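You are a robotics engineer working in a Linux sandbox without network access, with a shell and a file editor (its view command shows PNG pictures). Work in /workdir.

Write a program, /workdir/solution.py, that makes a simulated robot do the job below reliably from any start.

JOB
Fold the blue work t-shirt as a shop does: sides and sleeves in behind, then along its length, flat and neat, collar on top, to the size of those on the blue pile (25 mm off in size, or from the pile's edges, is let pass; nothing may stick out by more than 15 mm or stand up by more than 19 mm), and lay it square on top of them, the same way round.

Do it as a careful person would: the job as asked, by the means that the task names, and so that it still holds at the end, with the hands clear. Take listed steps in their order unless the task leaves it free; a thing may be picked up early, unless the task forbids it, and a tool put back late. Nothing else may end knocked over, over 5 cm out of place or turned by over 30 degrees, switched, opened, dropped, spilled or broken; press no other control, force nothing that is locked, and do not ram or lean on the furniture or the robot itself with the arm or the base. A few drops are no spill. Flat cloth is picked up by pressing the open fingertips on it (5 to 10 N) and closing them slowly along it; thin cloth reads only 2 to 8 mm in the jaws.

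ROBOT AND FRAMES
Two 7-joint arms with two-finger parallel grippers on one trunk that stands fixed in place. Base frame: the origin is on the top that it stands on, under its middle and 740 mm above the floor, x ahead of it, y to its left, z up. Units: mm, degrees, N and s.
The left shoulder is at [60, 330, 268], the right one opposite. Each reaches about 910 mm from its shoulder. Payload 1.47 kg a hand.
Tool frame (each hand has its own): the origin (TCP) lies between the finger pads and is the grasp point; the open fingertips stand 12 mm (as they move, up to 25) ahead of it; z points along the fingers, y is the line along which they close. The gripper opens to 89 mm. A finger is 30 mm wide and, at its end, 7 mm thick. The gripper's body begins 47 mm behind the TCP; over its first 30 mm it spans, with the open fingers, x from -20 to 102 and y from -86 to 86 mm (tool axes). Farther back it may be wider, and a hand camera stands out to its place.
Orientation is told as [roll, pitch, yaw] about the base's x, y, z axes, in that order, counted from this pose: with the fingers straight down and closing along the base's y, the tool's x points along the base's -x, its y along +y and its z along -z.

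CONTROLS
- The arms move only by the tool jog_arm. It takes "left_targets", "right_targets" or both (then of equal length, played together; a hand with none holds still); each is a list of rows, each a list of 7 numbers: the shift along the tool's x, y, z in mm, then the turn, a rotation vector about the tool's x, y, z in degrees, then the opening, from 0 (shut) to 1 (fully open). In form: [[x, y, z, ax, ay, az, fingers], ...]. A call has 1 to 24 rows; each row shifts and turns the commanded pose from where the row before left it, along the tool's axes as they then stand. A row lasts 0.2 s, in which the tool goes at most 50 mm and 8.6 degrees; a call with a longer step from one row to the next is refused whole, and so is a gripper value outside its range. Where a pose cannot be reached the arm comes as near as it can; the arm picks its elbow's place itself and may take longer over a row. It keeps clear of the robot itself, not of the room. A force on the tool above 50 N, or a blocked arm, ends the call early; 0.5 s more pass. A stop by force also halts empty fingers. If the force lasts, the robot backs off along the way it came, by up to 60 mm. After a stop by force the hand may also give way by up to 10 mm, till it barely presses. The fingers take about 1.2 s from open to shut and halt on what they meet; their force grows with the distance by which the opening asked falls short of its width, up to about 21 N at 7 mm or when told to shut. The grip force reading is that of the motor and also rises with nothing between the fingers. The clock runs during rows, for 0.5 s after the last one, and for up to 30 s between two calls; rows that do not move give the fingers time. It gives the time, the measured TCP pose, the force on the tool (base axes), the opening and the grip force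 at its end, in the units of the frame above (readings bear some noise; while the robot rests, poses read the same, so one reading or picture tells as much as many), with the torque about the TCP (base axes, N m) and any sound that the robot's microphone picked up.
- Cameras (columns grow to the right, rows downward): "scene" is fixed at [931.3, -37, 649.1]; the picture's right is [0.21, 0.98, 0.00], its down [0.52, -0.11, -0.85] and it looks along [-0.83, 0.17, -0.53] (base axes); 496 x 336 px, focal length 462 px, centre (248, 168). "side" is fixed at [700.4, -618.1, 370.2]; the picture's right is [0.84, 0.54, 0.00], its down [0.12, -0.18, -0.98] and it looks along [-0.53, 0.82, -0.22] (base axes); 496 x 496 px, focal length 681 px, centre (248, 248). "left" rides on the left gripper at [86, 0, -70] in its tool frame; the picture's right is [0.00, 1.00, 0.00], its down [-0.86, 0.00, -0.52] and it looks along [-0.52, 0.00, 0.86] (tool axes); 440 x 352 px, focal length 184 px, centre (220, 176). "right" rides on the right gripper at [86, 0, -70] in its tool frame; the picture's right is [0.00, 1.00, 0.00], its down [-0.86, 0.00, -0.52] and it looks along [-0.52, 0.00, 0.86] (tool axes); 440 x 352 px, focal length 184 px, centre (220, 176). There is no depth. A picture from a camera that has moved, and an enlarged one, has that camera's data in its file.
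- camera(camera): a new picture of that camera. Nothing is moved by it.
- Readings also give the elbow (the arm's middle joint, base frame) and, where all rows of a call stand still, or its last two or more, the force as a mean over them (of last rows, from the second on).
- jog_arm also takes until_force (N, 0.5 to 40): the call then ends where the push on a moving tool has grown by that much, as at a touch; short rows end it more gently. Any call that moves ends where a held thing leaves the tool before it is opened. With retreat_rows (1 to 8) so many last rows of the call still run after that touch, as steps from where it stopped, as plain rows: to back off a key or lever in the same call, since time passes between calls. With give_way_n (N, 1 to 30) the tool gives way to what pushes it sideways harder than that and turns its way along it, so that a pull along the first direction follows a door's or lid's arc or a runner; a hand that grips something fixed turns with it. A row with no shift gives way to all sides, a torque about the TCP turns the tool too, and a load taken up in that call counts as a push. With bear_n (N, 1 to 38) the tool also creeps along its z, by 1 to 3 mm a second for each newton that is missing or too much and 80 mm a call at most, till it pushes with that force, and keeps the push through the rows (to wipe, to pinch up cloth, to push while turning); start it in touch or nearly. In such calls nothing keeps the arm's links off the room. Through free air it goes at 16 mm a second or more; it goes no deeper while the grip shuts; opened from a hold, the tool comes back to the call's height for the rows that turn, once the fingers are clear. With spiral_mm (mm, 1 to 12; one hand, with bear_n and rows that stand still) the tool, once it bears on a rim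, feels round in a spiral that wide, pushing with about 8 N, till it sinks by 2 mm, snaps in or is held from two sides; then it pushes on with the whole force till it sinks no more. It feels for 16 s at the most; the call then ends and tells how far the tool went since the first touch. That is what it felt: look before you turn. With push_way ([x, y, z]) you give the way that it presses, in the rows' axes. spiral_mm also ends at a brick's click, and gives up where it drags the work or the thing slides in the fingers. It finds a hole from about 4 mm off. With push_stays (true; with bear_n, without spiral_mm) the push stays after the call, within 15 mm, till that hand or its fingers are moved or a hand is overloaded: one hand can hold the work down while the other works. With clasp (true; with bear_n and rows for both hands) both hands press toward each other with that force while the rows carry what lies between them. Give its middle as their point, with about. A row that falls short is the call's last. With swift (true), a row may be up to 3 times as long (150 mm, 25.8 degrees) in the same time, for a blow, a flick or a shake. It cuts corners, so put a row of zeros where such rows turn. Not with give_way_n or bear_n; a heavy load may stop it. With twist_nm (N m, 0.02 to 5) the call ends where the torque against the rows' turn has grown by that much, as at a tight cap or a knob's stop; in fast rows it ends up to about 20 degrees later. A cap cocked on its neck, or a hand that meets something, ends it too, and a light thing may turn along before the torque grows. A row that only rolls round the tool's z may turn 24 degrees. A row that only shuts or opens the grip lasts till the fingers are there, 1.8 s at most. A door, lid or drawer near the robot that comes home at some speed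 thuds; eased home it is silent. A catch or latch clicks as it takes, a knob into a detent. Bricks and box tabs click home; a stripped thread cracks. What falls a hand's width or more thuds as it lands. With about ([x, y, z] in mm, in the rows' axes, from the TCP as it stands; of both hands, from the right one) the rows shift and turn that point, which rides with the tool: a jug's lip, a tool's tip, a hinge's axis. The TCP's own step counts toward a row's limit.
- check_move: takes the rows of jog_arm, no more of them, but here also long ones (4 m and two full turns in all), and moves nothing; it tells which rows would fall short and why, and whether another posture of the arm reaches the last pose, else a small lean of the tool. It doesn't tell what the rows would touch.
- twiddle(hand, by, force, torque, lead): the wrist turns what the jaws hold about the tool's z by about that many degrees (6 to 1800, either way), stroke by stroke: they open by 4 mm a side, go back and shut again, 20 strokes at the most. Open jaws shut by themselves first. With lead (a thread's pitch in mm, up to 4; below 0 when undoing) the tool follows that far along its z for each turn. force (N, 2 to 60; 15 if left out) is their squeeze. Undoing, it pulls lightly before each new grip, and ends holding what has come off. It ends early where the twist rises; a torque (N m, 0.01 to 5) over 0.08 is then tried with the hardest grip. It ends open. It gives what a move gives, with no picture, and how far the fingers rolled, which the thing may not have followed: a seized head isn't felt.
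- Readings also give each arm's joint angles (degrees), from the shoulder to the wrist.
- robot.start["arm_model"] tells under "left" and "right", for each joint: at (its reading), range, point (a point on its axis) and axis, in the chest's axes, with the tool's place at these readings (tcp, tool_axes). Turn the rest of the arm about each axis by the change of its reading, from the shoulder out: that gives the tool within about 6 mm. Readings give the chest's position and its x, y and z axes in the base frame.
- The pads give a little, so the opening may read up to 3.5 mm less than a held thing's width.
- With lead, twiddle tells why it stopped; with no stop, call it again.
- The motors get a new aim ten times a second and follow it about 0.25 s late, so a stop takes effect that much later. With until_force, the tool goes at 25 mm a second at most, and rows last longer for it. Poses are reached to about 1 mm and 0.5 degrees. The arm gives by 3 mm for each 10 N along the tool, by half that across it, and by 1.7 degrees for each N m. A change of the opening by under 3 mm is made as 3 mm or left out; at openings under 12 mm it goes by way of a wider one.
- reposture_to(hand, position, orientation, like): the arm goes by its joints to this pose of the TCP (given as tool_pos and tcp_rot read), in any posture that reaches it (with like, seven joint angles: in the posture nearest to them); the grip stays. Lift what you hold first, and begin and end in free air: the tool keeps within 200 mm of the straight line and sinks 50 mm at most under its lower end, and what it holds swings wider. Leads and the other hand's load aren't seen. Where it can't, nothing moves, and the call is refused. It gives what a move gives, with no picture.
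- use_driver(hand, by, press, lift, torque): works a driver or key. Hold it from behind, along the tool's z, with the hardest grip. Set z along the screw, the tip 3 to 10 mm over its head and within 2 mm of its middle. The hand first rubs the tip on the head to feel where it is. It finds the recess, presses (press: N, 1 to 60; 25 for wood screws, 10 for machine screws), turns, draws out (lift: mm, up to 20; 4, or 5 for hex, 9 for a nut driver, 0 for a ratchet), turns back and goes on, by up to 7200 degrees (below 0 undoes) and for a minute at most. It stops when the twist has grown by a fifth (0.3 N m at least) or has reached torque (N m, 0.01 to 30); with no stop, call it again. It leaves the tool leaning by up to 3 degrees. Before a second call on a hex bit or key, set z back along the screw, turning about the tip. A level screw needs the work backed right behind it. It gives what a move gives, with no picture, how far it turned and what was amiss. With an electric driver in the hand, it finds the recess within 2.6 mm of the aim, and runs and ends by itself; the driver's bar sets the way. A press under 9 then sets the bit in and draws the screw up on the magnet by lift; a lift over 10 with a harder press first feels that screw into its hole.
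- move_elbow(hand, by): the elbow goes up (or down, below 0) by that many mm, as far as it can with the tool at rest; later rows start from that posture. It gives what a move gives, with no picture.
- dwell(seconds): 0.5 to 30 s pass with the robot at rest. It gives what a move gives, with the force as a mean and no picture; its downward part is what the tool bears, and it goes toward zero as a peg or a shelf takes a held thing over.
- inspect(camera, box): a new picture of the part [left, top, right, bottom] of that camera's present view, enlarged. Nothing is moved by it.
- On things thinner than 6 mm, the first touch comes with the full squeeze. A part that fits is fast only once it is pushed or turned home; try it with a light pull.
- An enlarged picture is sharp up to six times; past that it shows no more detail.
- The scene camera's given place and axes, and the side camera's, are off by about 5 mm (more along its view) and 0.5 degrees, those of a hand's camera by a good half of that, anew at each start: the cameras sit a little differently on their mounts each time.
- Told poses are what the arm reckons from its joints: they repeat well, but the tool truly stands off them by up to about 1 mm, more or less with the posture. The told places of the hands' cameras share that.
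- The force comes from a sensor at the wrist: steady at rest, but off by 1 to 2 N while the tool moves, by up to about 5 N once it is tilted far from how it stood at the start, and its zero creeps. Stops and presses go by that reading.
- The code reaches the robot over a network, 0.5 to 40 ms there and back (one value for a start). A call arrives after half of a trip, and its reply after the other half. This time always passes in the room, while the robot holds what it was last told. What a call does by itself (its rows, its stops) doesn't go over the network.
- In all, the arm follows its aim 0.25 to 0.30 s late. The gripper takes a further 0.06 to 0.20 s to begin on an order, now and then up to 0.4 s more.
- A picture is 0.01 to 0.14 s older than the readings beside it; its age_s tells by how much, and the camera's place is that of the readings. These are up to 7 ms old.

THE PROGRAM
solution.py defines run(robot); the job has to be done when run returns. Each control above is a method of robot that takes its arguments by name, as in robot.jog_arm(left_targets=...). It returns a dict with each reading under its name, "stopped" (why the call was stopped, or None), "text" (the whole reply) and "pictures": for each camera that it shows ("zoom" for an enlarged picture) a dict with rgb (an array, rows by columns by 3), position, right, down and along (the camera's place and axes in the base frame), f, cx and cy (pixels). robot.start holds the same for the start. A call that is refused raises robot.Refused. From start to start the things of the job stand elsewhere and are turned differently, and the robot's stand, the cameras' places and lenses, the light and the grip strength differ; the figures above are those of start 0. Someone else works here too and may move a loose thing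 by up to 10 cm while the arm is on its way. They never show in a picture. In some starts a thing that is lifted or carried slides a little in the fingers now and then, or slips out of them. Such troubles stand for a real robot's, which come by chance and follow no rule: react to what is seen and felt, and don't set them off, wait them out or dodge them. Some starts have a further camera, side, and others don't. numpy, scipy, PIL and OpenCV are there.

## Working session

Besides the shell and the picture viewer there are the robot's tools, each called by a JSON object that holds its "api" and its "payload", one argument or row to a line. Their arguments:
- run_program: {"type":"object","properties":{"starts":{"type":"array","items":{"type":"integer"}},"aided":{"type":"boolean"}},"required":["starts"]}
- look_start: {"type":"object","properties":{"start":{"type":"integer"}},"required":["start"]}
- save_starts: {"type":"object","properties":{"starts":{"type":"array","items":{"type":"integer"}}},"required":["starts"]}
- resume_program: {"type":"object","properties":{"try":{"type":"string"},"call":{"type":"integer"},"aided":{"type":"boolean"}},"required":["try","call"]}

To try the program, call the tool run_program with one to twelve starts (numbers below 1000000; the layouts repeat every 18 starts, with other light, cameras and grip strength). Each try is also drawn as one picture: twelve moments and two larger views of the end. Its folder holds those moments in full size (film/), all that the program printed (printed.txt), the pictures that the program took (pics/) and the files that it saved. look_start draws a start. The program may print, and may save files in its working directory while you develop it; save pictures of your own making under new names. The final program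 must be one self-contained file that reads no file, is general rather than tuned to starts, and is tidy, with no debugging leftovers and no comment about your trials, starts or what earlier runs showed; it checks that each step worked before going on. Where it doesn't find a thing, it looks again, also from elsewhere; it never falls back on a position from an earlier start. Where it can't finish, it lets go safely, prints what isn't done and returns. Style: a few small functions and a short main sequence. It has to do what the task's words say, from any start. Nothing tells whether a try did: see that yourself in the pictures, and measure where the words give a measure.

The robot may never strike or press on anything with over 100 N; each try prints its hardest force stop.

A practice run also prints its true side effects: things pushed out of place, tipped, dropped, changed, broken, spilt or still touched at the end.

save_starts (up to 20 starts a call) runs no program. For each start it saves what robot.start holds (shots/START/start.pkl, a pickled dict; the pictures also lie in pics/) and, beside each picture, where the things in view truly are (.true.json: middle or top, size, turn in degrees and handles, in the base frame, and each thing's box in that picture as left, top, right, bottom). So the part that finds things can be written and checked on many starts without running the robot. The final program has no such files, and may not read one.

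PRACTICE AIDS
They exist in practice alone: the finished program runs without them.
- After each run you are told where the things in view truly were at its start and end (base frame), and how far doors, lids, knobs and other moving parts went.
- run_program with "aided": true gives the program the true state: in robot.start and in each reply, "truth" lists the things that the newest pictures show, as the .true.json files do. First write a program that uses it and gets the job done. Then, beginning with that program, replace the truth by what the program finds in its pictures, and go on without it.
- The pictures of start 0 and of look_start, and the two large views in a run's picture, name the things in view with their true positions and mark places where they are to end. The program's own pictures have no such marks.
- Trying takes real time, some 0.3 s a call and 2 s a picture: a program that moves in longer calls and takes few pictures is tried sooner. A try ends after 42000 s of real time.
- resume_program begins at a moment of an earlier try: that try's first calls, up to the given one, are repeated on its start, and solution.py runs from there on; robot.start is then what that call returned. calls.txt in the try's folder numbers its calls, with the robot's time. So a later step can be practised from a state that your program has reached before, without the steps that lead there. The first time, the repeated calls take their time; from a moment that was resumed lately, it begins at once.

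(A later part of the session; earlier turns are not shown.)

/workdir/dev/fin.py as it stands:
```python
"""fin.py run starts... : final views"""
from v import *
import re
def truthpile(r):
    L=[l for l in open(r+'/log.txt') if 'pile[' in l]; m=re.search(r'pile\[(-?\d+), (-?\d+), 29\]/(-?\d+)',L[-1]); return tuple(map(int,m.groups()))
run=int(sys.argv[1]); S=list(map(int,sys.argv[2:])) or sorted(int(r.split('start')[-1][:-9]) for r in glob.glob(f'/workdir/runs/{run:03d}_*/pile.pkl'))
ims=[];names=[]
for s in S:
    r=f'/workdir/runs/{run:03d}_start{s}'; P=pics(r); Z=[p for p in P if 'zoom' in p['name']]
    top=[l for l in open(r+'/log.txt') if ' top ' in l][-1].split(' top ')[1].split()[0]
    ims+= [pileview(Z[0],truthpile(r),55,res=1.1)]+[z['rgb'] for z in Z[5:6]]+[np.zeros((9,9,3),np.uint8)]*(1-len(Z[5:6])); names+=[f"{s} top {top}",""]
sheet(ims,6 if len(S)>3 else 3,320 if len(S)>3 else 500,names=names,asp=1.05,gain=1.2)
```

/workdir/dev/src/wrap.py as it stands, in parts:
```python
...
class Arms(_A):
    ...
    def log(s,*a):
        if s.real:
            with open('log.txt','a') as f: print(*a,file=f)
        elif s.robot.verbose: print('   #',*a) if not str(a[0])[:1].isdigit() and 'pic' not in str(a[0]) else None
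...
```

```bash
cd /workdir/dev; cat > lg.sh <<'E'
# lg.sh run : short summary
for d in $(ls -d /workdir/runs/$1_* | sort -V); do echo "== ${d##*start}"; grep -e SHIRT -e DRAPE -e TROUBLE -e REFUSED $d/log.txt | sed -E 's/\.( |\])/\1/g; s/ +/ /g' | uniq | cut -c1-200 | grep -v "^SHIRT.*front \[ -[0-9][0-9] -[0-9][0-9] .* -1[0-9][0-9]\] ends.*XXX"; grep "short by" $d/log.txt | sed -E 's/\|l.*q\[[^]]*\]//' | cut -c1-150; grep -E "^[0-9]+ lay_on" $d/log.txt | sed -n '5,30p' | sed -E 's/.*\] w([0-9.]+) q.*\] w([0-9.]+) q.*/\1\/\2/' | tr '\n' ' '; echo; done
E
bash lg.sh 018; sed -i 's/Z\[1:3\]/Z[5:6]/; s/(3-len(Z\[:3\]))/(1-len(Z[5:6]))/; s/names+=\[f.{s} top {top}.,..,..\]/names+=[f"{s} top {top}",""]/' fin.py; python3 fin.py 18
```

```text
== 0
SHIRT [ 378 -233] 5.9 wall [230 226 230 230 285 314 279] front [ -77 -86 -92 -104 -114 -122 -130] ends [159 173 161 161 142] [-432 -482 -484]
SHIRT [352 -81] 13.8 wall [129 128 130 131 138 143 149] front [-174 -196 -221 -240 -262 -282 -298] ends [164 183 163 176 150] [-493 -492 -495]
SHIRT [341 -90] 13.4 wall [113 116 123 114 127 133 137] front [-147 -139 -132 -122 -113 -108 -107] ends [-176 161 160 172 149] [-486 -498 -486]
DRAPE span 149 tilt 1 short [ -1 -78]
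5.5/7.0 62.8/62.0 5.9/9.0 4.3/8.6 4.3/23.0 4.3/23.8 4.3/7.0 23.0/7.0 23.0/7.0 4.3/7.0 3.9/6.6 3.9/6.6 3.9/7.0 26.1/26.1 26.1/26.1 26.1/26.1 
== 1
SHIRT [ 420 -219] 9.8 wall [256 250 251 248 245 316 302] front [ -62 -77 -94 -89 -123 -137 -151] ends [155 167 164 167 151] [-346 -479 -480]
SHIRT [393 -80] 14.2 wall [139 140 138 142 148 149 156] front [-172 -195 -220 -234 -263 -283 -278] ends [158 183 160 169 153] [-502 -497 -497]
SHIRT [391 -80] 19.4 wall [150 154 151 157 152 138 141] front [-107 -105 -106 -107 -112 -118 -124] ends [152 169 173 178 160] [-516 -500 -493]
SHIRT [391 -80] 19.1 wall [148 153 151 155 152 138 141] front [-109 -107 -107 -108 -113 -119 -124] ends [153 169 172 178 160] [-515 -498 -492]
DRAPE span 152 tilt 2 short [-3 -1]
7.1/6.5 7.1/5.9 7.1/22.9 7.1/22.9 7.1/5.9 22.9/5.9 22.9/5.9 7.1/5.9 6.8/4.7 6.8/4.7 6.8/4.7 26.7/26.7 26.7/26.7 26.7/26.7 
== 2
SHIRT [ 409 -212] 9.9 wall [243 229 241 239 240 317 263] front [ -68 -83 -101 -114 -130 -144 -158] ends [161 176 166 165 145] [-384 -478 -480]
SHIRT [387 -77] 17.2 wall [152 138 144 146 144 145 147] front [-155 -182 -214 -219 -266 -290 -268] ends [156 177 163 170 157] [-496 -490 -488]
SHIRT [391 -81] 21.7 wall [177 165 169 164 154 142 136] front [-100 -102 -109 -111 -116 -122 -132] ends [157 165 175 182 138] [-511 -494 -482]
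SHIRT [390 -81] 21.6 wall [176 164 168 164 153 141 135] front [-100 -103 -110 -111 -116 -122 -133] ends [158 165 175 182 139] [-511 -494 -482]
DRAPE span 153 tilt 4 short [ -4 -14]
83 lay_on_pile t174.4 r2623    reach, approached as far as the arm can: row 10 (row 10: the arm is stretched; short by 12.0 mm and 2.0 degrees) right_
85 lay_on_pile t176.5 r2645   of reach, approached as far as the arm can: row 1 (row 1: the arm is stretched; short by 27.0 mm and 0.0 degrees) right_
6.5/6.8 6.5/6.8 6.5/22.8 6.5/22.8 6.5/6.8 23.6/6.8 23.6/6.8 6.5/6.8 5.1/6.5 4.8/6.5 4.8/6.1 26.8/27.2 26.8/27.2 26.8/27.2 
== 3
SHIRT [ 403.51729893 -247.27924469] 6.183986806676884 the cloth does not have the outline that it should
SHIRT [397 -81] 16.3 wall [166 153 159 161 158 153 155] front [-156 -183 -212 -236 -262 -285 -289] ends [161 190 167 181 158] [-495 -491 -496]
SHIRT [399 -81] 17.8 wall [158 162 160 163 157 144 144] front [-100 -104 -103 -105 -109 -114 -119] ends [150 180 173 187 168] [-504 -496 -493]
SHIRT [400 -81] 17.9 wall [159 163 161 163 157 144 143] front [ -99 -102 -102 -105 -110 -114 -119] ends [154 180 173 187 168] [-505 -496 -493]
DRAPE span 140 tilt 4 short [-1 -9]
7.2/8.1 7.2/8.1 7.2/22.8 7.2/23.1 7.2/7.5 23.1/7.5 23.1/7.5 7.5/7.5 6.8/7.2 6.8/6.8 6.8/7.2 26.8/26.0 26.8/26.0 26.8/26.0 
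== 4
SHIRT [ 385 -226] 8.1 wall [249 240 248 247 244 324 232] front [ -66 -79 -94 -105 -118 -129 -141] ends [159 181 159 158 137] [-364 -480 -483]
SHIRT [350 -84] 10.5 wall [114 106 111 120 138 147 158] front [-194 -210 -229 -244 -254 -275 -290] ends [171 183 171 168 152] [-478 -482 -488]
SHIRT [353 -74] 16.6 wall [132 123 129 129 130 129 131] front [-135 -127 -120 -114 -110 -118 -122] ends [161 179 176 185 161] [-501 -486 -486]
DRAPE span 155 tilt 0 short [ -9 -67]
73 lay_on_pile t146.0 r2249    reach, approached as far as the arm can: row 12 (row 12: the arm is stretched; short by 6.0 mm and 1.0 degrees) right_t
75 lay_on_pile t149.0 r2305   of reach, approached as far as the arm can: row 1 (row 1: the arm is stretched; short by 27.0 mm and 0.0 degrees) right_
6.7/7.6 6.4/6.7 6.4/22.7 6.4/22.7 6.4/5.3 23.2/5.3 23.5/5.3 6.7/5.3 6.4/4.8 6.4/4.8 6.4/5.3 26.3/26.9 26.3/27.2 26.3/27.2 
== 7
SHIRT [ 421 -218] 8.8 wall [252 242 245 239 237 302 273] front [ -70 -84 -100 -107 -126 -138 -151] ends [156 171 161 163 142] [-393 -474 -472]
SHIRT [382 -73] 10.7 wall [102 102 103 104 114 128 153] front [-204 -221 -240 -250 -272 -287 -299] ends [162 181 163 173 144] [-487 -490 -491]
SHIRT [386 -81] 15.9 wall [123 130 131 130 129 126 136] front [-132 -128 -132 -133 -130 -136 -144] ends [160 180 174 176 153] [-500 -491 -487]
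DRAPE span 153 tilt 12 short [ -3 -18]
8.0/7.6 8.0/7.2 8.0/23.2 8.0/23.2 8.0/7.6 22.8/7.6 23.2/7.6 7.2/7.6 6.4/6.8 6.4/6.8 6.4/7.6 26.4/26.8 26.4/26.8 26.4/26.8 
== 8
SHIRT [ 407 -231] 5.7 wall [214 221 219 217 282 325 254] front [ -80 -89 -99 -107 -112 -118 -126] ends [158 184 162 172 144] [-465 -486 -488]
SHIRT [396 -64] 14.7 wall [122 117 121 120 126 136 138] front [-186 -209 -235 -251 -275 -294 -290] ends [160 184 165 177 152] [-498 -498 -502]
TROUBLE fold_front_side stopped in row 4 (left hand): the held thing left the tool; the commanded pose is now the measured one
SHIRT [396 -68] 15.9 wall [130 127 128 129 131 136 137] front [-104 -144 -178 -205 -269 -292 -243] ends [154 177 162 170 154] [-479 -502 -503]
TROUBLE fold_front_side the side was not caught

== 9
SHIRT [ 412 -219] 8.0 wall [226 224 228 224 270 318 277] front [ -75 -88 -102 -113 -126 -137 -148] ends [159 184 164 173 151] [-423 -485 -486]
SHIRT [393 -70] 12.9 wall [119 112 111 115 119 134 144] front [-191 -211 -234 -234 -273 -292 -295] ends [162 185 168 184 157] [-493 -492 -500]
SHIRT [398 -79] 16.6 wall [128 130 130 131 128 135 139] front [-133 -137 -141 -141 -134 -140 -144] ends [159 186 171 188 164] [-502 -495 -495]
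SHIRT [399 -80] 16.9 wall [129 133 132 132 129 135 138] front [-130 -134 -139 -139 -133 -141 -146] ends [161 186 171 188 164] [-503 -495 -498]
DRAPE span 156 tilt 2 short [-4 -4]
6.8/7.9 6.8/7.6 6.8/22.8 6.8/22.8 6.8/7.2 22.8/7.2 22.8/7.2 7.6/7.2 6.5/6.8 6.5/6.5 6.5/6.8 26.4/26.4 26.4/26.4 26.4/26.4 
== 11
SHIRT [ 413 -227] 9.4 wall [261 251 260 254 249 319 272] front [ -56 -71 -88 -101 -116 -129 -142] ends [159 170 164 164 147] [-312 -469 -468]
SHIRT [376 -82] 13.5 wall [131 125 134 132 140 146 152] front [-174 -196 -220 -237 -260 -280 -292] ends [164 190 166 171 153] [-486 -481 -479]
TROUBLE fold_front_side the side was not caught
SHIRT [379 -86] 14.5 wall [135 136 144 141 146 145 151] front [ -64 -104 -151 -186 -257 -278 -258] ends [164 183 169 173 158] [-413 -487 -483]
SHIRT [411 -62] 26.8 wall [169 193 195 189 175 144 117] front [ 169 -75 -95 -108 -129 -145 -162] ends [131 146 186 169 63] [-345 -374 -432]
SHIRT [409.72582816 -61.2357372 ] 27.119479175472705 the cloth does not have the outline that it should
DRAPE span 165 tilt 2 short [ -2 -53]
100 lay_on_pile t215.2 r2716    reach, approached as far as the arm can: row 11 (row 11: the arm is stretched; short by 24.0 mm and 4.0 degrees) right
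102 lay_on_pile t218.3 r2761   of reach, approached as far as the arm can: row 1 (row 1: the arm is stretched; short by 27.0 mm and 0.0 degrees) right
4.9/7.6 62.5/62.5 6.5/8.5 6.5/7.9 6.5/22.9 6.5/22.9 6.5/7.6 23.6/7.6 23.6/7.6 6.5/7.6 6.5/7.6 6.5/7.6 6.5/7.9 26.5/26.8 26.5/26.8 26.5/26.8 
== 14
TROUBLE find_shirt the cloth does not have the outline that it should

== 15
SHIRT [ 422 -217] 8.7 wall [243 239 240 240 238 307 276] front [ -71 -85 -100 -84 -126 -139 -151] ends [155 170 162 164 146] [-400 -478 -480]
SHIRT [392 -84] 15.9 wall [169 150 155 155 156 158 161] front [-156 -182 -210 -230 -258 -281 -280] ends [158 184 162 169 151] [-498 -491 -489]
SHIRT [393 -89] 18.2 wall [175 164 167 168 161 155 154] front [-108 -108 -105 -106 -108 -113 -118] ends [140 176 170 179 164] [-507 -498 -489]
SHIRT [393 -89] 18.4 wall [177 165 168 168 162 155 155] front [-107 -107 -103 -105 -108 -113 -119] ends [143 176 170 179 164] [-506 -499 -490]
DRAPE span 146 tilt 4 short [ -5 -26]
85 lay_on_pile t171.4 r2516   of reach, approached as far as the arm can: row 1 (row 1: the arm is stretched; short by 28.0 mm and 1.0 degrees) right_
6.0/7.2 5.6/6.8 5.6/22.8 5.6/22.8 5.6/5.2 22.4/5.2 22.8/5.2 4.8/5.2 4.8/4.8 4.8/4.8 4.8/4.4 26.4/26.4 26.4/26.4 26.4/26.4 
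== 16
SHIRT [ 375 -222] 7.3 wall [193 221 236 234 236 285 240] front [ -77 -88 -101 -111 -123 -133 -143] ends [159 175 162 163 138] [-434 -457 -454]
SHIRT [ 323 -101] 7.8 wall [ 88 87 84 103 133 158 175] front [-196 -208 -222 -233 -213 -256 -267] ends [174 182 170 161 145] [-460 -474 -479]
SHIRT [ 330 -105] 16.2 wall [135 147 141 144 151 151 147] front [-131 -132 -126 -122 -116 -123 -125] ends [154 180 178 189 171] [-476 -455 -453]
DRAPE span 153 tilt 0 short [-67 -35]
73 lay_on_pile t151.2 r2242    reach, approached as far as the arm can: row 12 (row 12: the arm is stretched; short by 17.0 mm and 4.0 degrees) right_
75 lay_on_pile t154.7 r2292   of reach, approached as far as the arm can: row 1 (row 1: the arm is stretched; short by 26.0 mm and 0.0 degrees) right_
6.9/7.9 6.9/6.9 6.9/22.8 6.9/22.8 6.9/6.9 22.4/6.9 22.8/6.9 6.9/6.9 6.3/6.3 6.3/6.3 6.3/5.9 26.4/26.7 26.4/26.7 26.4/26.7 
```

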